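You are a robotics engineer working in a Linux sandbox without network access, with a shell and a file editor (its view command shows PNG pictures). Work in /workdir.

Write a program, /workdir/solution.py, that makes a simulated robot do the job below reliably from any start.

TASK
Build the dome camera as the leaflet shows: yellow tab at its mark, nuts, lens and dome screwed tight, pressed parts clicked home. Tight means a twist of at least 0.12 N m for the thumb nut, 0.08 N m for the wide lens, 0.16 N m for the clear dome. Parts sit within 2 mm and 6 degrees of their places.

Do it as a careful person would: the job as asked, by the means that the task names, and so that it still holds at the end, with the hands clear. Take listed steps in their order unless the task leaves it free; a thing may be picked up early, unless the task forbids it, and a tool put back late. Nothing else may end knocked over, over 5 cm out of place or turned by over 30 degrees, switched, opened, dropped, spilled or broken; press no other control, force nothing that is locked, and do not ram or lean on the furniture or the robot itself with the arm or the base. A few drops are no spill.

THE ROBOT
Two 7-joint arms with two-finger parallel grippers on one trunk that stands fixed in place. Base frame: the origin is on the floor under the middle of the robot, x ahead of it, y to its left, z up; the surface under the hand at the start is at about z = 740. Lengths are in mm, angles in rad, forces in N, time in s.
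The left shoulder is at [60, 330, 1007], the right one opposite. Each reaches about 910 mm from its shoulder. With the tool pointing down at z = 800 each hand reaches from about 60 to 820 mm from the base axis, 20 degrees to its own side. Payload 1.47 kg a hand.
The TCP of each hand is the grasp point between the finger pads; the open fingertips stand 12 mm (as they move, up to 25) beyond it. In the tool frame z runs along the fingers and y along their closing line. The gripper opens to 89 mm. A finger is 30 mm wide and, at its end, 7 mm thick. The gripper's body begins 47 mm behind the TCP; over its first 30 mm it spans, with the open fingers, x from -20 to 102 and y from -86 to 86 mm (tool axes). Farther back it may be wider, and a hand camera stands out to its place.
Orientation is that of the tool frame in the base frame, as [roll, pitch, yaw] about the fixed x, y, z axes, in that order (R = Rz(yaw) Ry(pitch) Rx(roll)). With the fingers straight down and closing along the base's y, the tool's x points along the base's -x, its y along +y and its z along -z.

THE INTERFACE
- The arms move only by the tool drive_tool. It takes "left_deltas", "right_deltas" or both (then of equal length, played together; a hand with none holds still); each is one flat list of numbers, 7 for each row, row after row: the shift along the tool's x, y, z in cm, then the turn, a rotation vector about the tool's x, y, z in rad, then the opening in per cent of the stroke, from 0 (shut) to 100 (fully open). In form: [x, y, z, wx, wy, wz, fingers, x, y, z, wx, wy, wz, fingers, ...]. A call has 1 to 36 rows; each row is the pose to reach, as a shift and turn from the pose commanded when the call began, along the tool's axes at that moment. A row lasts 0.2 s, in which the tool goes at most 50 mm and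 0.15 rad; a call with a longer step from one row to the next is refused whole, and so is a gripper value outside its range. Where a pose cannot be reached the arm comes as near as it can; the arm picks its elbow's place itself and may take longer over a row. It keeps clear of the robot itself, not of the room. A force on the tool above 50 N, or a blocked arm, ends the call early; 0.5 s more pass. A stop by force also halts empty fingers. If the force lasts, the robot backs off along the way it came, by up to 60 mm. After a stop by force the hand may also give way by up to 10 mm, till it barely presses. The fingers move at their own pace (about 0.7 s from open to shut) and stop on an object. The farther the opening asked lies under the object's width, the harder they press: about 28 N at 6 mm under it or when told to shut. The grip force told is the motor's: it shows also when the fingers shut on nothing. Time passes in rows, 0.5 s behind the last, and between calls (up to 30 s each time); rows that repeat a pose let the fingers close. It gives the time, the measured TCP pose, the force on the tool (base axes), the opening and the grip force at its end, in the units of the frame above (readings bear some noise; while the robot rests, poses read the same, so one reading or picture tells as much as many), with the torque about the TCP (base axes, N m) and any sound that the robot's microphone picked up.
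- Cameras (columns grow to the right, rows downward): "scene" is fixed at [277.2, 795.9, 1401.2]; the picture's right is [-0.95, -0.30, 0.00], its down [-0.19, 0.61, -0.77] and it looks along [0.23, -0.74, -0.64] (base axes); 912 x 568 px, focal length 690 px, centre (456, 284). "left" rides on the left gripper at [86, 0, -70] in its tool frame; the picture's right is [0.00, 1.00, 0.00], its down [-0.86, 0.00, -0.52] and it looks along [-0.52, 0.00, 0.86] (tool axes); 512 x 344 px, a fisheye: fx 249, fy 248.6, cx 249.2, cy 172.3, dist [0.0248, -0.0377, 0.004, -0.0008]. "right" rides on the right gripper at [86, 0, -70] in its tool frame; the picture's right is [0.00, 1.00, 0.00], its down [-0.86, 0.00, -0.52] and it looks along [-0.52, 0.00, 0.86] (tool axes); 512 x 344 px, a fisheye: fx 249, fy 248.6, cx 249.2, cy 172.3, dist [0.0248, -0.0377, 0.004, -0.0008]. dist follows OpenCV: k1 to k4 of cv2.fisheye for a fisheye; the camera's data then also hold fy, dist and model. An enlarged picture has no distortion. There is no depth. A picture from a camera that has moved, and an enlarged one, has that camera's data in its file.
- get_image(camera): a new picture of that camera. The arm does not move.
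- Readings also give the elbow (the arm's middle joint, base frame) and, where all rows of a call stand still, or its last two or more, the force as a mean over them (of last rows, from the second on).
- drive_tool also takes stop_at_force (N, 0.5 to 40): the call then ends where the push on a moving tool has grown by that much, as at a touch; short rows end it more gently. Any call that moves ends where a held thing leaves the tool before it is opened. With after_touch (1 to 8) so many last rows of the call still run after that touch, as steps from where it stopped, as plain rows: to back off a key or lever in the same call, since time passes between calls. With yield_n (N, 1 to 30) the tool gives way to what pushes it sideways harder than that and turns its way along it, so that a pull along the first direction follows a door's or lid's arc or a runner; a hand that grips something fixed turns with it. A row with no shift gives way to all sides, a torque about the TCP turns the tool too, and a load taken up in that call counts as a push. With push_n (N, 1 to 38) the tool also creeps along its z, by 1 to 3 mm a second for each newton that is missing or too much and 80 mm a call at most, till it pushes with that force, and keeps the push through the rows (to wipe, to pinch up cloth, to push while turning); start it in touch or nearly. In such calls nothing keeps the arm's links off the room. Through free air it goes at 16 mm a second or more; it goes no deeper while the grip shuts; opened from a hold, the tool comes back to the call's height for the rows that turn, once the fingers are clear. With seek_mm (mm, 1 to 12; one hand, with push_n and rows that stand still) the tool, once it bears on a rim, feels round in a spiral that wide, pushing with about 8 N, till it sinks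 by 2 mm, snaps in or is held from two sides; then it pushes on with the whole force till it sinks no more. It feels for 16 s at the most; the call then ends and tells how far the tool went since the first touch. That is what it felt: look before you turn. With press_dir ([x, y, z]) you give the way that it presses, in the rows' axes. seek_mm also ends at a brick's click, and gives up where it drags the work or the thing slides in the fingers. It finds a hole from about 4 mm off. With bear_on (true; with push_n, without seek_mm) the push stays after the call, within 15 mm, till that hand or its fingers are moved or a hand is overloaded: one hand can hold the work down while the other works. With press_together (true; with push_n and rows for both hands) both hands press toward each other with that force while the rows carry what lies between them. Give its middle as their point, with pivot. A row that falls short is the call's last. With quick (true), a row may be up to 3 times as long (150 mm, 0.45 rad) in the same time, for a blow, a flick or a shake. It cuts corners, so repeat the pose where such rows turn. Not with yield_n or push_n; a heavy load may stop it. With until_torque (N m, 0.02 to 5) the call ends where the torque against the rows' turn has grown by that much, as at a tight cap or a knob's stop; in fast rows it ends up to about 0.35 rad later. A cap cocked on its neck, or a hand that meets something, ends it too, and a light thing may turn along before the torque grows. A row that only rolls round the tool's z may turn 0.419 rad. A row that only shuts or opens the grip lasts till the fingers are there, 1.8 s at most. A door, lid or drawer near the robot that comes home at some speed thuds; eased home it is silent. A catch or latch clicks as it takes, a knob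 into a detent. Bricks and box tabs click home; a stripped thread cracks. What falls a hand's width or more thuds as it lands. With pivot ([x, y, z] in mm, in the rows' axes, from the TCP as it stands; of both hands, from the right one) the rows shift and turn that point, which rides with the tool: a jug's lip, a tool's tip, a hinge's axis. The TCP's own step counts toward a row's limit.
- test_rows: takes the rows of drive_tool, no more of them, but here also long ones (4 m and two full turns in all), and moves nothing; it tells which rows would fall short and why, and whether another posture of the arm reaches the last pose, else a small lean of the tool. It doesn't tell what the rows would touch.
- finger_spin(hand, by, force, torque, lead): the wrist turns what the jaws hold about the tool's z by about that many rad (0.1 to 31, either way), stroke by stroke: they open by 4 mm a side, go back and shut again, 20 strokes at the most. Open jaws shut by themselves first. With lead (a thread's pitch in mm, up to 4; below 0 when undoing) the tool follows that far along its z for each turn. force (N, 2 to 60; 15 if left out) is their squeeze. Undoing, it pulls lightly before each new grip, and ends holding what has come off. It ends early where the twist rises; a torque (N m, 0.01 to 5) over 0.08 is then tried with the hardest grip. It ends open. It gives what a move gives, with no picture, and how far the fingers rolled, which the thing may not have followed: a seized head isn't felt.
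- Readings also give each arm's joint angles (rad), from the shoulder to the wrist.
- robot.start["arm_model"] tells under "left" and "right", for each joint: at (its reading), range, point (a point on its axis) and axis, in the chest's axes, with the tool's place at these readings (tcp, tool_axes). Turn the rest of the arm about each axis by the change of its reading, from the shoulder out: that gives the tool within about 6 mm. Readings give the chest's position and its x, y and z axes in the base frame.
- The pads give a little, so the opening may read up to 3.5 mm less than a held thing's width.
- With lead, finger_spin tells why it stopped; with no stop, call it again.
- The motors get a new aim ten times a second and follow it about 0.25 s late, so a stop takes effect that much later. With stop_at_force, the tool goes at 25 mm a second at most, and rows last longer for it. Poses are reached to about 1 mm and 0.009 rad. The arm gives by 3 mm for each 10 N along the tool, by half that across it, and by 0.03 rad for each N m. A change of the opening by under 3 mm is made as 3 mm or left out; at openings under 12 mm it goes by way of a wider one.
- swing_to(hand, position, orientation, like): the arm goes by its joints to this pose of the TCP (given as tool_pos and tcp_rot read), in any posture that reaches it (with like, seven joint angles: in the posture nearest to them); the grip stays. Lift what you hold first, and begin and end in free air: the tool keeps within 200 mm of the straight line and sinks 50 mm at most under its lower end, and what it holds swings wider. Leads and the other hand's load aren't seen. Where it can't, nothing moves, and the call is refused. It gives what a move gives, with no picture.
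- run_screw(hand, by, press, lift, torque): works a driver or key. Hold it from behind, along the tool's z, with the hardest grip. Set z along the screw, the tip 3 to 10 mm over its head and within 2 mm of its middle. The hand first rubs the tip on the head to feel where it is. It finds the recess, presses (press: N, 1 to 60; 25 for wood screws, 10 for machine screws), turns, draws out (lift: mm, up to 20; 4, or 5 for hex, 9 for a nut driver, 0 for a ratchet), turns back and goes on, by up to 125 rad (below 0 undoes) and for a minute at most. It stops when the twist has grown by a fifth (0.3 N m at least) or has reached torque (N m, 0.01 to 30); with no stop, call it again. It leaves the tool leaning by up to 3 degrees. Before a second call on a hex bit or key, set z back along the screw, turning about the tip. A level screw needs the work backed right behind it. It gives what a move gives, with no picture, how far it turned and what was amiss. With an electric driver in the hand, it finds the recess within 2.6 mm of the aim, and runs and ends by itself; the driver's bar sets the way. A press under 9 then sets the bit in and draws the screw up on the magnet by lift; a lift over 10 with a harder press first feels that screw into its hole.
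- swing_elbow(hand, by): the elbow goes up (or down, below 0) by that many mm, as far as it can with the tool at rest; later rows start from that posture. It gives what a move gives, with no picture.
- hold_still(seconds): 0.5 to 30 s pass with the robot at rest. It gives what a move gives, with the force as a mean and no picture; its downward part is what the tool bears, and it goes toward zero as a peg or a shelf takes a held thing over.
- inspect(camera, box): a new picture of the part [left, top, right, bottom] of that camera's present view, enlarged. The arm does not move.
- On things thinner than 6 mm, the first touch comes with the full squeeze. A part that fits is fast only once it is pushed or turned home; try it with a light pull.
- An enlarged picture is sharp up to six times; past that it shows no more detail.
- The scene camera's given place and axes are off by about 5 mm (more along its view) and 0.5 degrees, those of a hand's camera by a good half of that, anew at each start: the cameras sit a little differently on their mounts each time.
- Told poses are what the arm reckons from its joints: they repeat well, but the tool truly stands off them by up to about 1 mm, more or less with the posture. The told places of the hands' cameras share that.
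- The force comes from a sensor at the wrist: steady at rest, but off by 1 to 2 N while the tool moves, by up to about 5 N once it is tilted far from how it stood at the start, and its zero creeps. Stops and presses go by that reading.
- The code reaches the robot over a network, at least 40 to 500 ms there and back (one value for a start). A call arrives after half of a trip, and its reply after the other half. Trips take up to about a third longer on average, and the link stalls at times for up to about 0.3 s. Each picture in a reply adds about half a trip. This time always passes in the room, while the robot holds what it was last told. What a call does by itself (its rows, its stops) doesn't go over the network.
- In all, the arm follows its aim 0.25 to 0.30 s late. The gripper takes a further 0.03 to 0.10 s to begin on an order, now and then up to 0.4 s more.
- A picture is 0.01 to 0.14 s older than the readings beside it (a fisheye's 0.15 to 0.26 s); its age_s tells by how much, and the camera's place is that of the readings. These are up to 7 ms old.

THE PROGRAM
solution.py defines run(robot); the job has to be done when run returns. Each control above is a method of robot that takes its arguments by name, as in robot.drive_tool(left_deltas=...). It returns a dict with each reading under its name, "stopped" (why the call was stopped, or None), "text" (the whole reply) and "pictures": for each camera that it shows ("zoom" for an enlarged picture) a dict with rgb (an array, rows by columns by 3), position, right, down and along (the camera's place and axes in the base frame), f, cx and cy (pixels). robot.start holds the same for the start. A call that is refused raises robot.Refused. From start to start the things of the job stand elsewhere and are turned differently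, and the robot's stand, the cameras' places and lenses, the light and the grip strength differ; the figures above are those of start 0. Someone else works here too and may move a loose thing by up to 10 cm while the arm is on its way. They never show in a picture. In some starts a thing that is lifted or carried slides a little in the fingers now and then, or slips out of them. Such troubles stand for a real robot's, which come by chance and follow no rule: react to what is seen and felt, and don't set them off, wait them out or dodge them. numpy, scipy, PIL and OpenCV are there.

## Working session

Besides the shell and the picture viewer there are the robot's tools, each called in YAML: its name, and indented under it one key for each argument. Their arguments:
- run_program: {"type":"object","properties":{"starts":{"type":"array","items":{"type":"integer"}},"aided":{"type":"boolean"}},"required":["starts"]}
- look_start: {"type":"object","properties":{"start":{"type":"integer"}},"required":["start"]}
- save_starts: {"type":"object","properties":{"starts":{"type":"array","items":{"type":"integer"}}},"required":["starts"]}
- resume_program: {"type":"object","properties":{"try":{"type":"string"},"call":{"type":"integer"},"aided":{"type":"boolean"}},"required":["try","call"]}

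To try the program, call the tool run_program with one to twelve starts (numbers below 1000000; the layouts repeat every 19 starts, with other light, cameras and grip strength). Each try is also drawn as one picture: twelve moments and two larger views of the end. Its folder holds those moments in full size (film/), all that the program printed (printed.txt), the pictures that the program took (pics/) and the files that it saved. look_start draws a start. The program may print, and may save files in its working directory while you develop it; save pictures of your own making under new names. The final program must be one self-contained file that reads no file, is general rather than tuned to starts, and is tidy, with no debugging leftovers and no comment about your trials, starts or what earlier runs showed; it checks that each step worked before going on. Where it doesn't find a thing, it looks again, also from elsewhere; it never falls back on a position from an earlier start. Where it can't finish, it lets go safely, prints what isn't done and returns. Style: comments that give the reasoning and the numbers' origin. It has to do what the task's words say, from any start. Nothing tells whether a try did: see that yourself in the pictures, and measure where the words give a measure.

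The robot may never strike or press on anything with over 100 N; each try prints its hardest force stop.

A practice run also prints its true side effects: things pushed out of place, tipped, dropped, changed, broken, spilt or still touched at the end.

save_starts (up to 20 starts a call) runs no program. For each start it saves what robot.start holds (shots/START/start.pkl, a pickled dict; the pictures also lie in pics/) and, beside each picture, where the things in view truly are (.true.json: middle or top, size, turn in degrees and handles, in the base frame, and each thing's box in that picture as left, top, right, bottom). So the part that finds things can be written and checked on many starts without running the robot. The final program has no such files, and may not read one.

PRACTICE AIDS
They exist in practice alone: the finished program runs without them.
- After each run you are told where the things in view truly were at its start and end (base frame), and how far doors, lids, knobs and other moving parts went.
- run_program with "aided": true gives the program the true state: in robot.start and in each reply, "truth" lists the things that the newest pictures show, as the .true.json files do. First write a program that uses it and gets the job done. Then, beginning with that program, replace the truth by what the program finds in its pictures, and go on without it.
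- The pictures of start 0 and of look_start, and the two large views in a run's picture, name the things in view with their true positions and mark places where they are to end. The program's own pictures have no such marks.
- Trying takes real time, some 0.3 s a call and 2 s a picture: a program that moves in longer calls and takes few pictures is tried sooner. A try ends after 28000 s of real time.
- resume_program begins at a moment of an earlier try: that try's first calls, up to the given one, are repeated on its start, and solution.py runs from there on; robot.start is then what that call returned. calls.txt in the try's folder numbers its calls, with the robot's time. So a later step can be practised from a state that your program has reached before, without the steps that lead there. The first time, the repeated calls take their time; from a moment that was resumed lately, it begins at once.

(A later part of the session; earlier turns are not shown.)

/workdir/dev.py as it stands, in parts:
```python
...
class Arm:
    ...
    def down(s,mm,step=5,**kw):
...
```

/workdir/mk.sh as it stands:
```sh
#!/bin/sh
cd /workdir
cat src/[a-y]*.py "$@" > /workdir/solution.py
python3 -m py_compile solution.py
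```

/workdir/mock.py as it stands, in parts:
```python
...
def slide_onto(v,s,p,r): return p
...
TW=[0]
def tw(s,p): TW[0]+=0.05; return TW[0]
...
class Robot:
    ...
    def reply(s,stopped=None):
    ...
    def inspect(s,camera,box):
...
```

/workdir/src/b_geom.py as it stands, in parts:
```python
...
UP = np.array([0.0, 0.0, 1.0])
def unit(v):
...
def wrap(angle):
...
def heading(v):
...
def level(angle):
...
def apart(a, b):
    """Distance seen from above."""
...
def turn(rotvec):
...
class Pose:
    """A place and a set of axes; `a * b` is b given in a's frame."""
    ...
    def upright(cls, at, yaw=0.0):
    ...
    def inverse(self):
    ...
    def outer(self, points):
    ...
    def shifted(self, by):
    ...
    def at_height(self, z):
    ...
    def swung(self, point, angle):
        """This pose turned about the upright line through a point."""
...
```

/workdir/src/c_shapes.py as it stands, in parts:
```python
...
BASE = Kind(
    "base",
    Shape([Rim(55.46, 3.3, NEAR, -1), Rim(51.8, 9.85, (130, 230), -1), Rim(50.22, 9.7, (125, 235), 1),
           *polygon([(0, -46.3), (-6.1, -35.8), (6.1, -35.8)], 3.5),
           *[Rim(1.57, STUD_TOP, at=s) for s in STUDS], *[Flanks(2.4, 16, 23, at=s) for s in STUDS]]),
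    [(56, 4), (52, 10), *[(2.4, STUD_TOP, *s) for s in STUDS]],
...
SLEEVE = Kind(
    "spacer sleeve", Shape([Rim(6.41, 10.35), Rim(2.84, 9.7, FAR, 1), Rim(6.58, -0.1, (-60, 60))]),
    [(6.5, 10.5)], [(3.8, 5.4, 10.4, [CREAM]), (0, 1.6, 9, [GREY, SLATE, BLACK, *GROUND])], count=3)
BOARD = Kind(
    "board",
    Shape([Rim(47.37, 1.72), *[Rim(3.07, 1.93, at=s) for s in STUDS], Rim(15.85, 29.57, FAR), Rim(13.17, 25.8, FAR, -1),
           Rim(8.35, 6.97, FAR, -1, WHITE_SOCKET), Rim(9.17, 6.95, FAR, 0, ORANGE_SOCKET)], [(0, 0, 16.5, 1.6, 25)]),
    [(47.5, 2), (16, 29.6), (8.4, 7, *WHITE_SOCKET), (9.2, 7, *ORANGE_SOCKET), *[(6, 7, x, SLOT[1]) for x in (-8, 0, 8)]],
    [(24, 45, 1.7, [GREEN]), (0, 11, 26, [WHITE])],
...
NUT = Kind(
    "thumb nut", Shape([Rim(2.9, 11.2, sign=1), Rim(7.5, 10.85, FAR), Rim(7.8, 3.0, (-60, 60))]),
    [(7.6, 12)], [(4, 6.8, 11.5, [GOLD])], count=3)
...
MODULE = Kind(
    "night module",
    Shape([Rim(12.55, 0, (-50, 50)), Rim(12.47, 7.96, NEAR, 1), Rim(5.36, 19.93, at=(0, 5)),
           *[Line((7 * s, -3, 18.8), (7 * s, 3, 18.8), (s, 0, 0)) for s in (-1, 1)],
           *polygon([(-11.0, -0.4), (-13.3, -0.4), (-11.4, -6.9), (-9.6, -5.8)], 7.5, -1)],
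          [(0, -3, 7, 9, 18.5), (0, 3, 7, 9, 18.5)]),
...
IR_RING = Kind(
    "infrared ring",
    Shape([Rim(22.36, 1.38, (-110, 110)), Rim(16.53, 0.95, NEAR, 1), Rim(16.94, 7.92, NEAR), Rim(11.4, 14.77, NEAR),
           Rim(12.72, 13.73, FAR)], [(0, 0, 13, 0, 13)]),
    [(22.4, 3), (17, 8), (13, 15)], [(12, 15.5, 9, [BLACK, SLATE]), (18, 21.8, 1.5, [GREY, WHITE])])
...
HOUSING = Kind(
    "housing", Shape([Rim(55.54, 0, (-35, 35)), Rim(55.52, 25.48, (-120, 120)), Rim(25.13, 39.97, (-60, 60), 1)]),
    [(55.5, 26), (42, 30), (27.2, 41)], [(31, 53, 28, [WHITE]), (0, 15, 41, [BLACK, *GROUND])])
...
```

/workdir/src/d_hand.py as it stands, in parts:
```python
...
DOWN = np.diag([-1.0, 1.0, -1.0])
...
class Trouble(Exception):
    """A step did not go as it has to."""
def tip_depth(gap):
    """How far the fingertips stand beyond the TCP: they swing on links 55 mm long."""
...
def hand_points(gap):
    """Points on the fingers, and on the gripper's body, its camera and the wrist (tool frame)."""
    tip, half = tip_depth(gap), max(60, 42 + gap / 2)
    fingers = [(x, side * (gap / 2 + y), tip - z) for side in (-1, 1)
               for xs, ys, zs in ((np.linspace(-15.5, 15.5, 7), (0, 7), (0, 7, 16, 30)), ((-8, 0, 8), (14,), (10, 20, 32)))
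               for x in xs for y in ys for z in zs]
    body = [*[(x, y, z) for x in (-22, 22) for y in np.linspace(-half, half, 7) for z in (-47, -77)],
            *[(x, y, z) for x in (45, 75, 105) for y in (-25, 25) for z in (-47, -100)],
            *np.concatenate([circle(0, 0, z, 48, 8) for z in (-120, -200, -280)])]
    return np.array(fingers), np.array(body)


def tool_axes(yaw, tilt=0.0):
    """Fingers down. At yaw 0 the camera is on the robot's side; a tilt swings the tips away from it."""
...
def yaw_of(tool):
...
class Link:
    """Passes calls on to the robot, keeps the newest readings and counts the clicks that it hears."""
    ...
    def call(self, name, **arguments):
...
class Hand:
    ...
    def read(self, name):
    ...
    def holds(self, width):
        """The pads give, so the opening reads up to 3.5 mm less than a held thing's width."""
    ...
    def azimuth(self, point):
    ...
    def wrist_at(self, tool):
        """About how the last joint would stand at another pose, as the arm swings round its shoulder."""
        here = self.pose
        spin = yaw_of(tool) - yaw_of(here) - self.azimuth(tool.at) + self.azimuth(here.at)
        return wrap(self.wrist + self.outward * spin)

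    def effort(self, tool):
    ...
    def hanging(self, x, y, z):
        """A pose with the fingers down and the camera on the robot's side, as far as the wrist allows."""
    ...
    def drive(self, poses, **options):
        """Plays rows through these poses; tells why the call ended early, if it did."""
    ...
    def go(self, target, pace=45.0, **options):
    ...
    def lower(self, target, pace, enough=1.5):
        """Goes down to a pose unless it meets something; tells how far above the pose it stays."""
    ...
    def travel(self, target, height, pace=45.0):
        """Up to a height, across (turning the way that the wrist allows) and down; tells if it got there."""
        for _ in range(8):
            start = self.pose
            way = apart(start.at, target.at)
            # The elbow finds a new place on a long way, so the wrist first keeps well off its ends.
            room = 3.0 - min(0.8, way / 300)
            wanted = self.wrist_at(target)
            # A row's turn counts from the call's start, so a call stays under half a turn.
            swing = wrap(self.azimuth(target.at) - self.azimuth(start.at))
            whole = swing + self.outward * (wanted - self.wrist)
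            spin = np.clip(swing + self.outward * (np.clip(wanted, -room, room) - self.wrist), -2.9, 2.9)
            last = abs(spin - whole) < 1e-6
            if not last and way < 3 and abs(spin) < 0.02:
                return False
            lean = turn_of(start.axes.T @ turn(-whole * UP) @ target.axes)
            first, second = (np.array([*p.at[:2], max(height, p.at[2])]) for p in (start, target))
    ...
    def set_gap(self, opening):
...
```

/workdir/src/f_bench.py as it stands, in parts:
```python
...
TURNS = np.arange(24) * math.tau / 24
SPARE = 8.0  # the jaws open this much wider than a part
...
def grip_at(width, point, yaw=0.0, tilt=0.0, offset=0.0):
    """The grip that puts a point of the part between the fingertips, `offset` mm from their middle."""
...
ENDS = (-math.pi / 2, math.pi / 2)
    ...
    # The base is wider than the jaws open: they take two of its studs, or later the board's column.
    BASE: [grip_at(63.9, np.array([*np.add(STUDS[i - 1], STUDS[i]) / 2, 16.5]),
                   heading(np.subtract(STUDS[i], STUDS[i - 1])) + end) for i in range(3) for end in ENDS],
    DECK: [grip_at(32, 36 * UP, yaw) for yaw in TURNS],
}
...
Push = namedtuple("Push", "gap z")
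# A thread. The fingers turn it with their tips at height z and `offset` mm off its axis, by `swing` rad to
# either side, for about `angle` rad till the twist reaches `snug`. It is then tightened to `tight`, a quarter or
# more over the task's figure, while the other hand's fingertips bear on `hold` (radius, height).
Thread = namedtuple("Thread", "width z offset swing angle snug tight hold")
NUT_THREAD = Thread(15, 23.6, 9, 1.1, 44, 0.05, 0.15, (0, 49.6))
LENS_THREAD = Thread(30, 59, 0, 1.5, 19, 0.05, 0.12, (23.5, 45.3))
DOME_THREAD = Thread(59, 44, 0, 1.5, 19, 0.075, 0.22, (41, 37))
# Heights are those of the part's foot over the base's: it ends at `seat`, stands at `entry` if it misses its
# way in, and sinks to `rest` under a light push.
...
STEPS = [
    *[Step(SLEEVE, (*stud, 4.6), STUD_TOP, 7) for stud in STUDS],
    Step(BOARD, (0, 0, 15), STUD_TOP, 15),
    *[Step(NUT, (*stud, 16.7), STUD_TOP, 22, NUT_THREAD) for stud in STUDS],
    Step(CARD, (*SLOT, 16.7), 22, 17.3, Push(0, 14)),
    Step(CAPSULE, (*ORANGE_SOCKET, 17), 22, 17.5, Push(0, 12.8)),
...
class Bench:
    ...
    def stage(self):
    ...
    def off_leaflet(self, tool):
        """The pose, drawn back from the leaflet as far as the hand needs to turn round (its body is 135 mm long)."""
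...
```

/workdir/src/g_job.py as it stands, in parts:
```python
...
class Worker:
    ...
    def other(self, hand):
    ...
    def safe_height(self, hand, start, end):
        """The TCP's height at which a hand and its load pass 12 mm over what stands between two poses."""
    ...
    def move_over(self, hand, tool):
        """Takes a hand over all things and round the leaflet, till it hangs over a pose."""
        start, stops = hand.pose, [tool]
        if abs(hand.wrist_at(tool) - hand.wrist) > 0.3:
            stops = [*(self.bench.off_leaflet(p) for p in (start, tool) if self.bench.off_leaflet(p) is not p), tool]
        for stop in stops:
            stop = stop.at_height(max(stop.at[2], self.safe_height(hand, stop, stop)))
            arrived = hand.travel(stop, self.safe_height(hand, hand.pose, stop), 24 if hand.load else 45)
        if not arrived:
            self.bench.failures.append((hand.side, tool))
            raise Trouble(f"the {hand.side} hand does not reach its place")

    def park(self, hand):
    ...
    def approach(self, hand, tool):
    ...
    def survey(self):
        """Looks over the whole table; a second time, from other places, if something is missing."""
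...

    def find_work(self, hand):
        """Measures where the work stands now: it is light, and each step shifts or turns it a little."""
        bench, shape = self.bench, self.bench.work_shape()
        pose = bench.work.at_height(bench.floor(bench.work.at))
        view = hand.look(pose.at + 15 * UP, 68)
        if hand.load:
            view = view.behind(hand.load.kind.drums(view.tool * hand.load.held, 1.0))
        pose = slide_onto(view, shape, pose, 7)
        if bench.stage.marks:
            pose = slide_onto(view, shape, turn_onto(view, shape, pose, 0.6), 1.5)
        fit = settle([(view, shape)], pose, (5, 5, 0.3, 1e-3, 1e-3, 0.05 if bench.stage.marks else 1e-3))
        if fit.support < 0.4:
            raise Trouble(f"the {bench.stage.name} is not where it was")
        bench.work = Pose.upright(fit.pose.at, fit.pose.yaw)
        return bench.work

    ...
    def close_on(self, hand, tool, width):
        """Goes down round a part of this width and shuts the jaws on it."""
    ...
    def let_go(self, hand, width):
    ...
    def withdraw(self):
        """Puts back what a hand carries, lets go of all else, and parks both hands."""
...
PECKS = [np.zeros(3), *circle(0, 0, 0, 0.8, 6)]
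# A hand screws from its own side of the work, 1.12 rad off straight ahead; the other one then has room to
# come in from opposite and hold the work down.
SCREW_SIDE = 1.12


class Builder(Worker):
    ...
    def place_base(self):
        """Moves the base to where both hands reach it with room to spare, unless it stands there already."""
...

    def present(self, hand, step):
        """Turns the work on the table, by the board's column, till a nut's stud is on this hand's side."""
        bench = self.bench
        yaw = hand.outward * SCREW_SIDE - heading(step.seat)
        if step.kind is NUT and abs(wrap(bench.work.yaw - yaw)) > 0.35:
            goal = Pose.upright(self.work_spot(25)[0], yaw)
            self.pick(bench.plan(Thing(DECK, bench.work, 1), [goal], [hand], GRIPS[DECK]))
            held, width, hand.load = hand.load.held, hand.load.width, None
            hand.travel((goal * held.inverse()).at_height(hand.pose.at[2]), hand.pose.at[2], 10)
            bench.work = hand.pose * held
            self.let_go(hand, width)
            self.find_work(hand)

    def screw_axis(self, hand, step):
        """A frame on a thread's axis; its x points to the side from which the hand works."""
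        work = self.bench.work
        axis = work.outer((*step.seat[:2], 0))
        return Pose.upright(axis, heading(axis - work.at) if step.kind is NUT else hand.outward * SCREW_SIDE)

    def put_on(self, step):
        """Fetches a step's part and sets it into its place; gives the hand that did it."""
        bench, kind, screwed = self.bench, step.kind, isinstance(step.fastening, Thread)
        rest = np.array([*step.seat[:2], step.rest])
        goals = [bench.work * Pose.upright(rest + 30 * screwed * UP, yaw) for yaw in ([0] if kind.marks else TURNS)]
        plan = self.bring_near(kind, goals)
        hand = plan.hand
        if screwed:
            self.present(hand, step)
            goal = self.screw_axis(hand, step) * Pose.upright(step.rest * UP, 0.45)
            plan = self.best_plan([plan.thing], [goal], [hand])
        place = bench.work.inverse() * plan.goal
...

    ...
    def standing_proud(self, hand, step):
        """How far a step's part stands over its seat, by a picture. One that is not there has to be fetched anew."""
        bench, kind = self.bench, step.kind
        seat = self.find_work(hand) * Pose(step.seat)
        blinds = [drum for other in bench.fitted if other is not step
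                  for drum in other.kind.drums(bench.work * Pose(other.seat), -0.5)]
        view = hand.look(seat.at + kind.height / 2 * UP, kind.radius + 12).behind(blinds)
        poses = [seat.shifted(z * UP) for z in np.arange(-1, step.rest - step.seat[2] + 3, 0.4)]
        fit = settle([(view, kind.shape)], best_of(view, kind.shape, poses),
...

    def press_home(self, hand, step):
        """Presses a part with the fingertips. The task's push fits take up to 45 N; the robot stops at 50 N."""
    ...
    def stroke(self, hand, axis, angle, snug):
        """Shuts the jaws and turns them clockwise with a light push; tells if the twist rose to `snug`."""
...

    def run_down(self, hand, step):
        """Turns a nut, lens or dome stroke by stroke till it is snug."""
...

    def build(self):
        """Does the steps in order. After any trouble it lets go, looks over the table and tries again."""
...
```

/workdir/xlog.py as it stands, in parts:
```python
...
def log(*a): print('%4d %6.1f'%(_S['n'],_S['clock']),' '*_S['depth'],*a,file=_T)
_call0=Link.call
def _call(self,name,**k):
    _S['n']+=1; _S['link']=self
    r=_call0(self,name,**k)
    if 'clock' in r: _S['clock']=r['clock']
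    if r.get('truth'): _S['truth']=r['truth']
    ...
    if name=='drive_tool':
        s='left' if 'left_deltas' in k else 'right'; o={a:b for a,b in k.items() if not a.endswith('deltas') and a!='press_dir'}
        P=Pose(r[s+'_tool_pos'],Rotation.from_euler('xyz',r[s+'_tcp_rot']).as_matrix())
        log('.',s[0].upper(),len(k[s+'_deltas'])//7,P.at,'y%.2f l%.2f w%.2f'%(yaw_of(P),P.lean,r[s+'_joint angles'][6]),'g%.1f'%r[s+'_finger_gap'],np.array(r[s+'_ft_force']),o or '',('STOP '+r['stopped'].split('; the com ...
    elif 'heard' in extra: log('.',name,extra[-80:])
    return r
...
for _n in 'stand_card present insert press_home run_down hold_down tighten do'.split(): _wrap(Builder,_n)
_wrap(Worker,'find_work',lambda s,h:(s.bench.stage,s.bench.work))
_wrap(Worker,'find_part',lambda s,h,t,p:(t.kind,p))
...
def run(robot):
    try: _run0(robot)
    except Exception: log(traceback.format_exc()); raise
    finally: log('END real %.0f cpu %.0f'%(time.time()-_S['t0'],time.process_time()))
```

```bash
cd /workdir; cp -r src tmp/src_035; python3 - <<'E'
import re
def sub(path,a,b,cnt=1):
    s=open(path).read(); assert s.count(a)>=1,(path,a); open(path,'w').write(s.replace(a,b) if cnt==0 else s.replace(a,b,cnt))
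H='src/d_hand.py'; F='src/f_bench.py'; G='src/g_job.py'
sub(H,'''        """About how the last joint would stand at another pose, as the arm swings round its shoulder."""
        here = self.pose
        spin = yaw_of(tool) - yaw_of(here) - self.azimuth(tool.at) + self.azimuth(here.at)
        return wrap(self.wrist + self.outward * spin)
''','''        """About how the last joint stands at a pose, if the elbow is at its highest."""
        return wrap(self.outward * (yaw_of(tool) - self.azimuth(tool.at)) + math.pi)

    @property
    def slouch(self):
        """How far the last joint is turned to make up for an elbow that has wandered to one side."""
        return wrap(self.wrist - self.wrist_at(self.pose))

    def raise_elbow(self):
        if abs(self.slouch) > 0.3 and self.pose.lean < 0.1:
            with contextlib.suppress(Trouble):
                self.link.call("swing_elbow", hand=self.side, by=250)
''')
sub(H,"            wanted = self.wrist_at(target)\n","            wanted = self.wrist_at(target) + self.slouch\n")
sub(H,'''    body = [*[(x, y, z) for x in (-22, 22) for y in np.linspace(-half, half, 7) for z in (-47, -77)],
''','''    body = [*[(x, y, z) for x in (-22, 22) for y in np.linspace(-half, half, 7) for z in (-47, -77)],
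            *[(-58, y, z) for y in (-18, 18) for z in (-85, -122)],
''')
sub(F,'''    BASE: [grip_at(63.9, np.array([*np.add(STUDS[i - 1], STUDS[i]) / 2, 16.5]),
                   heading(np.subtract(STUDS[i], STUDS[i - 1])) + end) for i in range(3) for end in ENDS],
''','''    BASE: [grip_at(apart(a, b) + 4.8, np.array([*np.add(a, b) / 2, 16.5]), heading(np.subtract(a, b)) + math.pi / 2)
           for a in STUDS for b in STUDS if a != b],
''')
sub(F,'''# A thread. The fingers turn it with their tips at height z and `offset` mm off its axis, by `swing` rad to
# either side, for about `angle` rad till the twist reaches `snug`. It is then tightened to `tight`, a quarter or
# more over the task's figure, while the other hand's fingertips bear on `hold` (radius, height).
Thread = namedtuple("Thread", "width z offset swing angle snug tight hold")
NUT_THREAD = Thread(15, 23.6, 9, 1.1, 44, 0.05, 0.15, (0, 49.6))
LENS_THREAD = Thread(30, 59, 0, 1.5, 19, 0.05, 0.12, (23.5, 45.3))
DOME_THREAD = Thread(59, 44, 0, 1.5, 19, 0.075, 0.22, (41, 37))
''','''# A thread. The fingers turn it with their tips at height z and `offset` mm off its axis, by `swing` rad to
# either side, till the twist reaches `snug`. It is then tightened to `tight`, a third or more over the task's
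# figure, while the other hand's fingertips bear on the work: at a radius and a height, with a lean and a force.
Thread = namedtuple("Thread", "width pitch z offset swing snug tight hold")
NUT_THREAD = Thread(15, 0.8, 23.6, 9, 1.1, 0.06, 0.16, (29.5, 25.5, 0.52, 12))
LENS_THREAD = Thread(30, 0.5, 59, 0, 1.5, 0.05, 0.125, (23.5, 45.3, 0.79, 18))
DOME_THREAD = Thread(59, 2.0, 44, 0, 1.5, 0.075, 0.23, (41, 37, 0.79, 18))
''')
sub(G,'''        start, stops = hand.pose, [tool]
        if abs(hand.wrist_at(tool) - hand.wrist) > 0.3:
            stops = [*(self.bench.off_leaflet(p) for p in (start, tool) if self.bench.off_leaflet(p) is not p), tool]
        for stop in stops:
            stop = stop.at_height(max(stop.at[2], self.safe_height(hand, stop, stop)))
            arrived = hand.travel(stop, self.safe_height(hand, hand.pose, stop), 24 if hand.load else 45)
        if not arrived:
            self.bench.failures.append((hand.side, tool))
            raise Trouble(f"the {hand.side} hand does not reach its place")
''','''        if not hand.load:
            hand.raise_elbow()
        for _ in range(2):
            start, stops = hand.pose, [tool]
            if abs(hand.wrist_at(tool) - hand.wrist_at(start)) > 0.3:
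                stops[:0] = [self.bench.off_leaflet(p) for p in (start, tool) if self.bench.off_leaflet(p) is not p]
            for stop in stops:
                stop = stop.at_height(max(stop.at[2], self.safe_height(hand, stop, stop)))
                arrived = hand.travel(stop, self.safe_height(hand, hand.pose, stop), 24 if hand.load else 45)
            if arrived:
                return
            hand.raise_elbow()
        self.bench.failures.append((hand.side, tool))
        raise Trouble(f"the {hand.side} hand does not reach its place")
''')
sub(G,'''    def find_work(self, hand):
        """Measures where the work stands now: it is light, and each step shifts or turns it a little."""
''','''    def find_work(self, hand, stud=None):
        """Measures where the work stands now: it is light, and each step shifts or turns it a little.

        If it may have swung round one of its studs, the place of its middle tells by how much.
        """
''')
sub(G,'''        pose = slide_onto(view, shape, pose, 7)
        if bench.stage.marks:
''','''        pose = slide_onto(view, shape, pose, 22 if stud else 7)
        if stud:
            pose = Pose.upright(pose.at, heading(bench.work.outer(stud) - pose.at) - heading(stud))
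        elif bench.stage.marks:
''')
s=open(G).read()
a=s.index("    def run_down(self"); b=s.index("    def build(self")
s=s[:a]+'''    def wrench(self, hand, step, offset):
        """The pose in which a hand turns a part: its camera outward, its fingers `offset` mm out from the axis."""
        thread = step.fastening
        return self.screw_axis(hand, step) * grip_at(thread.width, thread.z * UP, math.pi, 0, -offset).held.inverse()

    def wind_back(self, hand, step, offset, angle):
        """Opens the jaws and turns them to an angle, counted anticlockwise from the middle of their swing."""
        axis, tool = self.screw_axis(hand, step).at, self.wrench(hand, step, offset)
        now, hand.opening = wrap(yaw_of(hand.pose) - yaw_of(tool)), step.fastening.width + SPARE - 2
        back = [tool.swung(axis, a) for a in np.linspace(now, angle, 2 + int(abs(angle - now) / 0.38))]
        hand.drive([hand.pose, *back[1:], back[-1], back[-1]], quick=True)

    def run_down(self, hand, step, proud):
        """Turns a nut, lens or dome stroke by stroke till it is snug.

        A stroke also stops now and then where the part only binds. So a stop counts if the part's height
        says that it is near its seat, or if it comes three times in a row.
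        """
        thread, stops = step.fastening, 0
        left = proud / thread.pitch * math.tau
        while left > -12 and stops < (1 if left < 8 else 3):
            self.wind_back(hand, step, thread.offset, thread.swing)
            start = yaw_of(hand.pose)
            stopped = self.stroke(hand, self.screw_axis(hand, step).at, 2 * thread.swing, thread.snug)
            if not hand.holds(thread.width):
                raise Trouble(f"the {step.kind.name} is no longer between the fingers")
            left -= max(0.5, wrap(start - yaw_of(hand.pose) - thread.swing) + thread.swing)
            stops = stops + 1 if stopped else 0
            if step.kind is NUT and (stopped or left < 8):
                self.find_work(hand, step.seat)

    def hold_down(self, hand, side, step):
        """Leans a hand's shut fingertips on the work, from opposite `side`."""
        radius, z, lean, force = step.fastening.hold
        axes = turn((side + math.pi - hand.outward * math.pi / 2) * UP) @ turn((-hand.outward * lean, 0, 0)) @ DOWN
        tool = Pose(self.bench.work.at - radius * level(side) + z * UP - tip_depth(0) * axes[:, 2], axes)
        hand.opening = 0
        # It takes its posture while still well away from the other arm.
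        self.move_over(hand, Pose(hand.pose.at, axes))
        self.move_over(hand, tool * Pose((0, 0, -80)))
        hand.go(tool.shifted(5 * UP) * Pose((0, 0, -8)), 20)
        hand.go(tool.shifted(5 * UP), 5, stop_at_force=6)
        if not 0.5 < hand.lower(tool.shifted(-5 * UP), 1.2, 8) < 8:
            raise Trouble("the holding hand finds no hold")
        way = unit(0.15 * level(side) - UP) @ axes
        hand.drive([hand.pose] * 6, push_n=force, bear_on=True, press_dir=[float(v) for v in way])

    def tighten(self, hand, step):
        """Twists a part on, by the wrist's torque reading, while the other hand holds; gives the twist reached."""
        thread, helper, axis = step.fastening, self.other(hand), self.screw_axis(hand, step)
        twist, turned, holding = 0.0, math.inf, False
        for _ in range(40):
            # To keep clear of the other hand, this one stands 9 mm back and swings only 0.35 rad to either side.
            if turned > 0.66:
                self.wind_back(hand, step, 9, 0.35)
                zero, turned = hand.twist(axis.at), 0.0
                hand.set_gap(0)
            if not holding:
                self.hold_down(helper, axis.yaw, step)
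                holding = True
            angle = min(0.7 - turned, max(0.06, 0.35 * (1 - twist / thread.tight)))
            if hand.drive([hand.pose.swung(axis.at, -share * angle) for share in (0.33, 0.67, 1, 1, 1)]):
                raise Trouble("the hands are in each other's way")
            twist, turned = max(twist, hand.twist(axis.at) - zero), turned + angle
            if twist >= thread.tight:
                break
        hand.set_gap(thread.width + SPARE)
        helper.go(helper.pose * Pose((0, 0, -80)), 12)
        return twist

    def screw_home(self, hand, step, proud):
        thread = step.fastening
        self.present(hand, step)
        hand.opening = thread.width + SPARE
        self.approach(hand, self.wrench(hand, step, thread.offset))
        self.close_on(hand, self.wrench(hand, step, thread.offset), thread.width)
        self.run_down(hand, step, proud)
        twist = self.tighten(hand, step)
        self.let_go(hand, thread.width)
        if twist < 0.85 * thread.tight:
            raise Trouble(f"the {step.kind.name} does not get tight")

    def do(self, step, clicks):
        bench = self.bench
        if bench.stage is BASE:
            self.place_base()
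        if step in bench.fitted:
            hand = min(self.hands, key=lambda h: apart(h.shoulder, bench.work.at))
            hand.opening = 60
            self.approach(hand, hand.hanging(*bench.work.at[:2], 0))
        else:
            hand = self.put_on(step)
        proud = self.standing_proud(hand, step)
        if step.fastening:
            if isinstance(step.fastening, Thread):
                self.screw_home(hand, step, proud)
            elif self.link.clicks == clicks:
                self.press_home(hand, step)
            proud = self.standing_proud(hand, step)
        if proud > 2:
            raise Trouble(f"the {step.kind.name} stands {proud:.1f} mm too high")

'''+s[b:]
open(G,'w').write(s)
sub(G,'''        bench, kind = self.bench, step.kind
        seat = self.find_work(hand) * Pose(step.seat)
''','''        bench, kind = self.bench, step.kind
        # The fingers move on past the part, out of the camera's sight of it.
        yaw = yaw_of(hand.pose)
        self.approach(hand, Pose(bench.work.outer(step.seat) + 35 * level(yaw), tool_axes(yaw)))
        seat = self.find_work(hand) * Pose(step.seat)
''')
sub(G,"rest + 30 * screwed * UP, yaw) for yaw in ([0] if kind.marks else TURNS)]","rest + 30 * screwed * UP, yaw) for yaw in ([0] if kind.marks else TURNS)]")
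sub(G,"Pose.upright(step.rest * UP, 0.45)","Pose.upright(step.rest * UP, math.pi + 0.45)")
E
grep -n "grips_of(15, 2.5)\|def grips_of" -A3 src/f_bench.py | head; sed -n 1,60p mock.py
```

```text
16:def grips_of(width, tips, yaws=(0.0,)):
17-    """Grips with the fingertips so high over a part's foot: off their middle near a wall, leaning to reach far."""
18-    return [grip_at(width, max(tips, 1.5 + 7.5 * tilt) * UP, yaw, tilt, offset) for yaw in yaws
19-            for tilt, offset in ((0, 0), (0, -8), (0, 8), (0, -12), (0, 12), (0.2, 8), (0.35, 8))]
--
24:    SLEEVE: grips_of(13, 4.5), BOARD: grips_of(32, 14, TURNS), NUT: grips_of(15, 2.5),
25-    FLAT_CARD: grips_of(21.7, 1.5, ENDS), CARD: grips_of(21.7, 7.5, ENDS), CAPSULE: grips_of(14, 7),
26-    MICROPHONE: grips_of(11.8, 7), MODULE: grips_of(14, 11, ENDS), IR_RING: grips_of(25.6, 9.5),
27-    LENS: grips_of(30, 4.5), HOUSING: grips_of(54.3, 34.5), LINER: grips_of(53, 5), DOME: grips_of(59, 2),
import sys,os,pickle,glob
os.makedirs('tmp/mock',exist_ok=True)
src=''.join(open(f).read() for f in sorted(glob.glob('src/[a-y]*.py')))
maps=pickle.load(open('tmp/maps.pkl','rb'))
exec(compile(src,'src','exec'))
def slide_onto(v,s,p,r): return p
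def turn_onto(v,s,p,r): return p
def best_of(v,s,p): return p[2]
def settle(s,p,*a,**k): return Fit(p,1,50)
def mount_from_fingers(v): return Pose(MOUNT.at,MOUNT.axes),1
def learn(self,views):
    m=maps[START]; K=POSTURES+[BASE]
    self.trays=[Box(Pose(*p),l,h) for p,l,h in m['trays']]; self.leaflet=[Box(Pose(*p),l,h) for p,l,h in m['leaf']]; self.table=m['table']
    if not self.work:
        T=[Thing(K[i],Pose(*p),1) for i,p in zip(m['things'],m['poses'])]
        self.loose=[t for t in T if t.kind is not BASE]; self.work=[t.pose for t in T if t.kind is BASE][0]
    return []
Bench.learn=learn
Hand.holds=lambda s,w: True
_low=Hand.lower
def low(self,t,pace,enough=1.5):
    if enough>4: t=t.shifted(3*UP)
    _low(self,t,pace,enough); return 3.0 if enough>4 else 0.0
Hand.lower=low
TW=[0]
def tw(s,p): TW[0]+=0.05; return TW[0]
Hand.twist=tw
class Robot:
    class Refused(Exception): pass
    def __init__(s):
        s.P={'left':Pose((373,273,1084),DOWN),'right':Pose((446,-122,1048),DOWN)}; s.g={'left':88.7,'right':88.7}; s.t=0; s.n=0; s.pics=0; s.strokes=0
        s.start=s.reply(); s.start['pictures']={k:dict(f=249,fy=249,cx=249,cy=172,dist=[0,0,0,0]) for k in s.P}
    def w(s,k):
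        o=1 if k=='left' else -1; p=s.P[k]
        return wrap((yaw_of(p)-heading(p.at-(60,330*o,0)))*o-2.78)
    def reply(s,stopped=None):
        r=dict(text='',stopped=stopped,clock=round(s.t,1))
        for k,p in s.P.items():
            r.update({k+'_tool_pos':list(p.at),k+'_tcp_rot':list(Rotation.from_matrix(p.axes).as_euler('xyz')),k+'_finger_gap':s.g[k],k+'_ft_force':[0,0,0],k+'_torque':[0,0,0],k+'_joint angles':[0]*6+[s.w(k)]})
        return r
    def drive_tool(s,**k):
        side='left' if 'left_deltas' in k else 'right'; R=np.array(k[side+'_deltas']).reshape(-1,7); m=3 if k.get('quick') else 1
        assert len(R)<=36,len(R)
        P0=s.P[side]; last=P0; w=s.w(side)
        for r in R:
            P=P0*Pose(r[:3]*10,turn(r[3:6])); d=last.inverse()*P
            assert np.linalg.norm(d.at)<=50*m and np.linalg.norm(turn_of(d.axes))<=0.15*m,(d.at,turn_of(d.axes)); last=P
            s.P[side]=P
            if abs(s.w(side)-w)>3 or abs(s.w(side))>3.05: s.wr=getattr(s,'wr',0)+1; log('WRIST',w,s.w(side))
            w=s.w(side); s.t+=max(0.2,np.linalg.norm(d.at)/25 if 'stop_at_force' in k else 0)
        s.g[side]=R[-1,6]*STROKE/100; s.t+=0.8; s.n+=1
        if 'until_torque' in k:
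            s.strokes+=1
            if s.strokes%15==0: return s.reply('torque')
        return s.reply()
    def inspect(s,camera,box):
        A=(s.P[camera]*MOUNT).axes; s.t+=0.6; s.pics+=1
        return dict(text='',pictures=dict(zoom=dict(rgb=np.zeros((9,9,3),np.uint8),f=500,cx=4,cy=4,right=A[:,0],down=A[:,1],along=A[:,2])))
os.chdir('tmp/mock')
exec(compile(open('/workdir/xlog.py').read(),'xlog','exec'))
```

```bash
cd /workdir; python3 - <<'E'
def sub(path,a,b):
    s=open(path).read(); assert a in s,(path,a); open(path,'w').write(s.replace(a,b,1))
sub('mock.py','*o-2.78)','*o-3.14)')
sub('mock.py','    def inspect(s','    def swing_elbow(s,**k): return s.reply()\n    def inspect(s')
sub('mock.py','def tw(s,p): TW[0]+=0.05','def tw(s,p): TW[0]+=0.05')
sub('xlog.py',"'y%.2f l%.2f w%.2f'%(yaw_of(P),P.lean,r[s+'_joint angles'][6]),'g%.1f'%r[s+'_finger_gap']","'y%.2f l%.2f w%.2f s%.2f'%(yaw_of(P),P.lean,r[s+'_joint angles'][6],_slouch(r,s)),'g%.1f/%.0f'%(r[s+'_finger_gap'],r.get(s+'_gripper_force',0))")
sub('xlog.py',"_call0=Link.call\n","""_call0=Link.call
def _slouch(r,s):
    P=Pose(r[s+'_tool_pos'],Rotation.from_euler('xyz',r[s+'_tcp_rot']).as_matrix()); o=1 if s=='left' else -1
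    return wrap(r[s+'_joint angles'][6]-o*(yaw_of(P)-heading(P.at-(60,330*o,0)))-math.pi)
""")
sub('xlog.py',"    r=_call0(self,name,**k)\n","    before=self.reading\n    r=_call0(self,name,**k)\n")
sub('xlog.py',"    elif 'heard' in extra:","    elif name=='swing_elbow': s=k['hand']; log('. ELBOW',s,'%.2f -> %.2f'%(_slouch(before,s),_slouch(r,s)),np.array(r[s+'_tool_pos'])-before[s+'_tool_pos'],r['stopped'] or '',extra[:100])\n    elif 'heard' in extra:")
sub('xlog.py',"o={a:b for a,b in k.items() if not a.endswith('deltas') and a!='press_dir'}","o=' '.join('%s=%s'%(a[:5],b) for a,b in k.items() if not a.endswith('deltas') and a not in('press_dir','quick'))")
sub('xlog.py',"('STOP '+r['stopped'].split('; the comm')[0][:110])","('STOP '+r['stopped'].split('; the comm')[0].replace('stopped in ','').replace('the force on the tool changed by as much as was asked','force').replace('the torque grew by the amount asked','torque').replace(' (%s hand)'%s,'')[:110])")
sub('xlog.py',"except Exception: log(traceback.format_exc()); raise","except Exception as e: log(traceback.format_exc()); print('CRASH',repr(e))")
sub('xlog.py',"lambda s,h:(s.bench.stage,s.bench.work)","lambda s,h,*a:(s.bench.stage,s.bench.work)")
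E
cat > xcfg.py <<'E'
def _build(self):
    lost=True; undone=[]
    for step in STEPS:
        clicks=self.link.clicks
        for k in range(3):
            if _S['clock']>2500: return undone+STEPS[STEPS.index(step):]
            try:
                if lost: self.survey()
                lost=False
                self.do(step,clicks); break
            except Trouble as trouble:
                print(f"{step.kind.name}: {trouble}"); self.withdraw()
                if 'tight' in str(trouble): undone.append(step); break
                lost=True
        else:
            undone.append(step)
            if step.kind in (SLEEVE,BOARD,MODULE,IR_RING,HOUSING) and step not in self.bench.fitted: return undone+STEPS[STEPS.index(step)+1:]
    return undone
Builder.build=_build
E
python3 mock.py 2>&1 | tail -15; ./mk.sh xlog.py xcfg.py
```

```text
30 t 1391 calls 644 pics 149 cpu 9 wr 16 Lslee:21 Lslee:21 Lslee:21 Lboar:1 Lboar:0 Lnut:1 Lboar:1 Lnut:13 Lboar:0 Lnut:3 Lcard:2 Rcard:0 Rcard:25 Lcaps:9 Lmicr:10 Lmodu:1 Lring:0 Rlens:0 Rseal:63 Rhous:0 Lline:1 Rdome:0
The dome camera is built.
31 t 1402 calls 657 pics 150 cpu 10 wr 40 Lslee:21 Lslee:21 Lslee:21 Lboar:24 Lboar:1 Lnut:1 Lboar:1 Lnut:13 Lboar:0 Lnut:1 Lcard:12 Lcard:0 Lcard:25 Lcaps:8 Lmicr:10 Lmodu:0 Rring:0 Rlens:0 Rseal:64 Rhous:0 Lline:1 Rdome:18 Ldome:0
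The dome camera is built.
32 t 1357 calls 637 pics 149 cpu 9 wr 24 Lslee:21 Lslee:21 Lslee:24 Lboar:1 Lboar:1 Lnut:1 Lboar:1 Lnut:13 Lboar:0 Lnut:2 Rcard:0 Lcard:0 Lcard:25 Lcaps:8 Lmicr:10 Lmodu:0 Rring:0 Rlens:0 Rseal:64 Rhous:0 Rline:1 Rdome:0
The dome camera is built.
33 t 1399 calls 648 pics 148 cpu 8 wr 32 Rbase:0 Lslee:21 Rslee:21 Lslee:21 Lboar:0 Rboar:0 Rnut:1 Lnut:13 Lboar:0 Lnut:1 Rcard:1 Lcard:0 Lcard:25 Lcaps:8 Lmicr:16 Lmodu:15 Rring:1 Rlens:0 Rseal:64 Rhous:0 Rline:1 Rdome:0
The dome camera is built.
34 t 1404 calls 656 pics 150 cpu 10 wr 24 Lbase:0 Rslee:21 Lslee:21 Lslee:22 Lboar:0 Lboar:0 Lnut:1 Lboar:1 Lnut:13 Lboar:0 Lnut:1 Lcard:52 Lcard:0 Lcard:25 Rcaps:8 Lmicr:10 Lmodu:1 Rring:0 Rlens:0 Rseal:64 Rhous:0 Lline:1 Rdome:0
The dome camera is built.
35 t 1431 calls 663 pics 151 cpu 12 wr 24 Lbase:0 Lslee:21 Lslee:21 Lslee:21 Lboar:0 Lboar:1 Lnut:1 Lboar:1 Lnut:13 Rboar:1 Rnut:2 Lcard:0 Rcard:0 Rcard:26 Lcaps:8 Lmicr:5 Lmicr:10 Lmodu:27 Rring:1 Rlens:0 Rseal:63 Rhous:0 Rline:1 Rdome:1
The dome camera is built.
36 t 1389 calls 648 pics 149 cpu 10 wr 16 Lslee:21 Lslee:21 Lslee:21 Lboar:1 Lboar:1 Lnut:1 Lboar:1 Lnut:13 Lboar:0 Lnut:1 Lcard:0 Lcard:0 Lcard:25 Lcaps:9 Lmicr:10 Rmodu:0 Rring:0 Rlens:0 Rseal:64 Rhous:0 Rline:1 Rdome:31
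The dome camera is built.
37 t 1381 calls 644 pics 149 cpu 9 wr 32 Rslee:21 Lslee:21 Lslee:21 Lboar:1 Lboar:0 Lnut:1 Lboar:1 Lnut:13 Lboar:0 Lnut:1 Lcard:0 Rcard:0 Rcard:25 Lcaps:9 Rmicr:10 Lmodu:1 Lring:0 Rlens:0 Rseal:64 Rhous:0 Rline:1 Rdome:0
```

```bash
cd /workdir; grep -n "WRIST" tmp/mock/trace.txt | awk '{print $2,$3,$5,$6}' | cut -c1-60 | awk '{printf "%s:%.2f>%.2f ",$1,$3,$4}'; echo; grep -A1 -m3 -B2 WRIST tmp/mock/trace.txt | cut -c1-150
```

```text
(no output)
```

```bash
cd /workdir; sed -n 60,80p mock.py; ls -la tmp/mock | head
```

```text
os.chdir('tmp/mock')
exec(compile(open('/workdir/xlog.py').read(),'xlog','exec'))
for START in [int(a) for a in sys.argv[1:]] or maps:
    _T=open('trace%d.txt'%START,'w',buffering=1)
    r=Robot(); t=time.process_time(); run(r)
    L=open('trace%d.txt'%START).read().split('\n')
    import re as _re
    picks=[_re.search(r'Plan\(([\d.]+) (\w+) ([a-z ]+)',l).groups() for l in L if 'PICK' in l]
    print(START,'t %.0f calls %d pics %d cpu %.0f wr %d'%(r.t,r.n,r.pics,time.process_time()-t,getattr(r,'wr',0)),' '.join('%s%s:%.0f'%(h[0].upper(),n.split()[-1][:4],float(c)) for c,h,n in picks))
total 2144
drwxr-xr-x 2 agent agent   4096 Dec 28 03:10 .
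drwxr-xr-x 4 agent agent   4096 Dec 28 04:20 ..
-rw-r--r-- 1 agent agent      0 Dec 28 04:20 trace.txt
-rw-r--r-- 1 agent agent  98503 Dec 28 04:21 trace20.txt
-rw-r--r-- 1 agent agent  96504 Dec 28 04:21 trace21.txt
-rw-r--r-- 1 agent agent  96360 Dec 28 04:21 trace22.txt
-rw-r--r-- 1 agent agent  96286 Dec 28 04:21 trace29.txt
-rw-r--r-- 1 agent agent  95840 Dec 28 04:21 trace30.txt
-rw-r--r-- 1 agent agent  99176 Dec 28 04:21 trace31.txt
```

```bash
cd /workdir; grep "WRIST" tmp/mock/trace31.txt | awk '{printf "%s:%.2f>%.2f ",$1,$4,$5}'; echo; grep -v WRIST tmp/mock/trace31.txt | head -30 | cut -c1-120
```

```text
4564:2.82>-3.09 4564:-3.09>-3.09 4565:-3.09>-3.09 4565:-3.09>2.82 4566:2.82>-3.09 4566:-3.09>-3.09 4567:-3.09>-3.09 4567:-3.09>2.82 4568:2.82>-3.09 4568:-3.09>-3.09 4569:-3.09>-3.09 4569:-3.09>2.82 4570:2.82>-3.09 4570:-3.09>-3.09 4571:-3.09>-3.09 4571:-3.09>2.82 4755:2.79>-3.12 4755:-3.12>-3.12 4755:-3.12>-3.12 4756:-3.12>-3.12 4756:-3.12>-3.12 4756:-3.12>2.79 4757:2.79>-3.12 4757:-3.12>-3.12 4757:-3.12>-3.12 4758:-3.12>-3.12 4758:-3.12>-3.12 4758:-3.12>2.79 4759:2.79>-3.12 4759:-3.12>-3.12 4759:-3.12>-3.12 4760:-3.12>-3.12 4760:-3.12>-3.12 4760:-3.12>2.79 4761:2.79>-3.12 4761:-3.12>-3.12 4761:-3.12>-3.12 4762:-3.12>-3.12 4762:-3.12>-3.12 4762:-3.12>2.79 
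3986 1391.4  SURVEY
3987    4.2   . R 17 [ 380. -380.  980.] y-1.71 l0.00 w-1.59 s0.00 g88.7/0 [0 0 0]   
3988    6.4   . L 7 [336. 120. 960.] y0.01 l0.00 w-2.48 s0.00 g88.7/0 [0 0 0]   
3990    8.8   . L 5 [336. 120. 960.] y0.01 l0.00 w-2.48 s0.00 g88.7/0 [0 0 0]   
3992   11.2   . L 5 [336. 120. 960.] y0.01 l0.00 w-2.48 s0.00 g60.0/0 [0 0 0]   
3994   13.6   . L 5 [336. 120. 960.] y0.01 l0.00 w-2.48 s0.00 g30.0/0 [0 0 0]   
3995   13.6   CAL [ 86.   0. -70.] sup 1.00
3996   16.2   . L 6 [486. 120. 960.] y0.18 l0.00 w-2.50 s0.00 g88.7/0 [0 0 0]   
3997   18.2   . L 6 [486. 120. 960.] y0.00 l0.00 w-2.68 s0.00 g88.7/0 [0 0 0]   
3999   20.8   . L 6 [650. 120. 960.] y0.34 l0.00 w-2.45 s0.00 g88.7/0 [0 0 0]   
4000   23.0   . L 7 [650. 120. 960.] y0.00 l0.00 w-2.80 s0.00 g88.7/0 [0 0 0]   
4002   26.4   . L 10 [650. 420. 960.] y1.09 l0.00 w-2.20 s0.00 g88.7/0 [0 0 0]   
4003   29.2   . L 10 [650. 420. 960.] y0.30 l0.00 w-2.99 s0.00 g88.7/0 [0 0 0]   
4005   32.0   . L 7 [486. 420. 960.] y0.89 l0.00 w-2.45 s0.00 g88.7/0 [0 0 0]   
4006   34.4   . L 8 [486. 420. 960.] y0.36 l0.00 w-2.99 s0.00 g88.7/0 [0 0 0]   
4008   37.2   . L 7 [336. 420. 960.] y0.96 l0.00 w-2.50 s0.00 g88.7/0 [0 0 0]   
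4009   39.6   . L 8 [336. 420. 960.] y0.47 l0.00 w-2.99 s0.00 g88.7/0 [0 0 0]   
4011   43.4   . L 12 [380. 380. 980.] y1.50 l0.00 w-1.79 s0.00 g88.7/0 [0 0 0]   
4012   46.8   . R 13 [ 336. -120.  960.] y-0.29 l0.00 w-2.20 s0.00 g88.7/0 [0 0 0]   
4013   49.0   . R 7 [ 336. -120.  960.] y0.00 l0.00 w-2.49 s0.00 g88.7/0 [0 0 0]   
4015   51.4   . R 5 [ 336. -120.  960.] y0.00 l0.00 w-2.49 s0.00 g88.7/0 [0 0 0]   
4017   53.8   . R 5 [ 336. -120.  960.] y0.00 l0.00 w-2.49 s0.00 g60.0/0 [0 0 0]   
4019   56.2   . R 5 [ 336. -120.  960.] y0.00 l0.00 w-2.49 s0.00 g30.0/0 [0 0 0]   
4020   56.2   CAL [ 86.   0. -70.] sup 1.00
4021   58.8   . R 6 [ 486. -120.  960.] y-0.18 l0.00 w-2.50 s0.00 g88.7/0 [0 0 0]   
4022   60.8   . R 6 [ 486. -120.  960.] y0.00 l0.00 w-2.68 s0.00 g88.7/0 [0 0 0]   
4024   63.4   . R 6 [ 650. -120.  960.] y-0.34 l0.00 w-2.45 s0.00 g88.7/0 [0 0 0]   
4025   65.6   . R 7 [ 650. -120.  960.] y0.00 l0.00 w-2.80 s0.00 g88.7/0 [0 0 0]   
4027   69.0   . R 10 [ 650. -420.  960.] y-1.09 l0.00 w-2.20 s0.00 g88.7/0 [0 0 0]   
4028   71.8   . R 10 [ 650. -420.  960.] y-0.30 l0.00 w-2.99 s0.00 g88.7/0 [0 0 0]   
```

```bash
cd /workdir; python3 - <<'E'
def sub(path,a,b,c=1):
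    s=open(path).read(); assert a in s,(path,a); open(path,'w').write(s.replace(a,b) if c==0 else s.replace(a,b,1))
F='src/f_bench.py'; G='src/g_job.py'
sub(G,'''# A hand screws from its own side of the work, 1.12 rad off straight ahead; the other one then has room to
# come in from opposite and hold the work down.
SCREW_SIDE = 1.12
''','''SWING = 1.1  # rad to either side: any farther, and a finger that turns a nut meets the board's column
''')
sub(G,'''    def present(self, hand, step):''','''    def screw_side(self, hand):
        """The side of the work from which a hand screws: the other hand then has room to come in from opposite."""
        return hand.azimuth(self.bench.work.at) + 1.35 * hand.outward

    def present(self, hand, step):''')
sub(G,"yaw = hand.outward * SCREW_SIDE - heading(step.seat)","yaw = self.screw_side(hand) - heading(step.seat)")
sub(G,"abs(wrap(bench.work.yaw - yaw)) > 0.35","abs(wrap(bench.work.yaw - yaw)) > 0.3")
sub(G,"else hand.outward * SCREW_SIDE)","else self.screw_side(hand))")
sub(G,"thread.swing","SWING",0)
sub(F,'''`offset` mm off its axis, by `swing` rad to
# either side, till the twist reaches `snug`. It is then tightened to `tight`, a third or more over the task's
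# figure, while the other hand's fingertips bear on the work: at a radius and a height, with a lean and a force.''',
'''`offset` mm off its axis, till the twist
# reaches `snug`. It is then tightened to `tight`, a third or more over the task's figure, while the other hand's
# fingertips bear on the work: at a radius and a height, with a lean and a force.''')
sub(F,"offset swing snug","offset snug"); sub(F,"9, 1.1, 0.06","9, 0.06"); sub(F,"0, 1.5, 0.05","0, 0.05"); sub(F,"0, 1.5, 0.075","0, 0.075")
E
python3 mock.py 2>&1 | grep -v built | cut -c1-200; ./mk.sh xlog.py xcfg.py
```

```text
20 t 1436 calls 667 pics 150 cpu 11 wr 0 Lslee:21 Lslee:21 Rslee:21 Lboar:0 Lboar:0 Lnut:1 Lboar:1 Lnut:13 Lboar:0 Lnut:1 Rcard:24 Lcard:0 Lcard:25 Rcaps:4 Rcaps:9 Lmicr:10 Lmodu:16 Rring:0 Rlens:0 Rs
21 t 1380 calls 650 pics 149 cpu 9 wr 0 Rslee:21 Lslee:21 Lslee:23 Lboar:0 Lboar:0 Lnut:1 Lboar:1 Lnut:13 Lboar:0 Lnut:1 Rcard:1 Rcard:0 Rcard:26 Lcaps:8 Lmicr:10 Lmodu:1 Rring:0 Rlens:0 Rseal:63 Rhou
22 t 1365 calls 642 pics 149 cpu 9 wr 0 Lslee:21 Lslee:21 Rslee:23 Lboar:0 Lboar:0 Lnut:1 Lboar:1 Lnut:13 Lboar:0 Lnut:1 Lcard:1 Lcard:0 Lcard:25 Lcaps:8 Lmicr:10 Lmodu:0 Rring:0 Rlens:0 Rseal:64 Rhou
29 t 1385 calls 645 pics 149 cpu 8 wr 0 Rslee:21 Lslee:21 Lslee:21 Lboar:0 Lboar:0 Lnut:1 Lboar:1 Lnut:13 Lboar:0 Lnut:1 Lcard:1 Rcard:0 Rcard:25 Lcaps:9 Lmicr:14 Lmodu:13 Rring:0 Rlens:1 Rseal:63 Rho
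30 t 1395 calls 649 pics 149 cpu 9 wr 0 Lslee:21 Lslee:21 Lslee:21 Lboar:1 Lboar:0 Lnut:1 Lboar:1 Lnut:13 Lboar:0 Lnut:3 Lcard:2 Rcard:0 Rcard:25 Lcaps:8 Lmicr:10 Lmodu:1 Lring:0 Rlens:0 Rseal:63 Rhou
31 t 1400 calls 658 pics 150 cpu 9 wr 0 Lslee:21 Lslee:21 Lslee:21 Lboar:24 Lboar:1 Lnut:1 Lboar:1 Lnut:13 Lboar:0 Lnut:1 Lcard:12 Lcard:0 Lcard:25 Lcaps:8 Lmicr:10 Lmodu:0 Rring:0 Rlens:0 Rseal:64 Rh
32 t 1369 calls 640 pics 149 cpu 7 wr 0 Lslee:21 Lslee:21 Lslee:24 Lboar:1 Lboar:1 Lnut:1 Lboar:1 Lnut:13 Lboar:0 Lnut:2 Rcard:0 Lcard:0 Lcard:25 Lcaps:8 Lmicr:10 Lmodu:0 Rring:0 Rlens:0 Rseal:63 Rhou
33 t 1421 calls 660 pics 150 cpu 9 wr 0 Rbase:0 Lslee:21 Rslee:21 Lslee:21 Lboar:0 Rboar:0 Rnut:1 Lboar:0 Lnut:13 Lboar:0 Lnut:1 Rcard:1 Lcard:0 Rcard:25 Lcaps:8 Lmicr:16 Lmodu:15 Rring:1 Rlens:0 Rsea
34 t 1400 calls 658 pics 150 cpu 9 wr 0 Lbase:0 Rslee:21 Lslee:21 Lslee:22 Lboar:0 Lboar:0 Lnut:1 Lboar:1 Lnut:13 Lboar:0 Lnut:1 Lcard:52 Lcard:0 Lcard:25 Rcaps:8 Lmicr:10 Lmodu:1 Rring:0 Rlens:0 Rsea
35 t 1443 calls 671 pics 151 cpu 12 wr 0 Lbase:0 Lslee:21 Lslee:21 Lslee:21 Lboar:0 Lboar:1 Lnut:1 Lboar:1 Lnut:13 Rboar:1 Rnut:2 Lcard:0 Rcard:0 Rcard:26 Lcaps:8 Lmicr:5 Lmicr:10 Lmodu:27 Rring:1 Rle
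36 t 1383 calls 654 pics 149 cpu 11 wr 0 Lslee:21 Lslee:21 Lslee:21 Lboar:1 Lboar:1 Lnut:1 Lboar:1 Lnut:13 Lboar:0 Lnut:1 Lcard:0 Lcard:0 Lcard:25 Lcaps:9 Lmicr:10 Rmodu:0 Lring:0 Rlens:0 Rseal:63 Rho
37 t 1363 calls 644 pics 149 cpu 10 wr 0 Rslee:21 Lslee:21 Lslee:21 Lboar:1 Lboar:0 Lnut:1 Lboar:1 Lnut:13 Lboar:0 Lnut:1 Lcard:0 Rcard:0 Rcard:25 Lcaps:9 Lmicr:10 Lmodu:1 Rring:0 Rlens:0 Rseal:64 Rho
```

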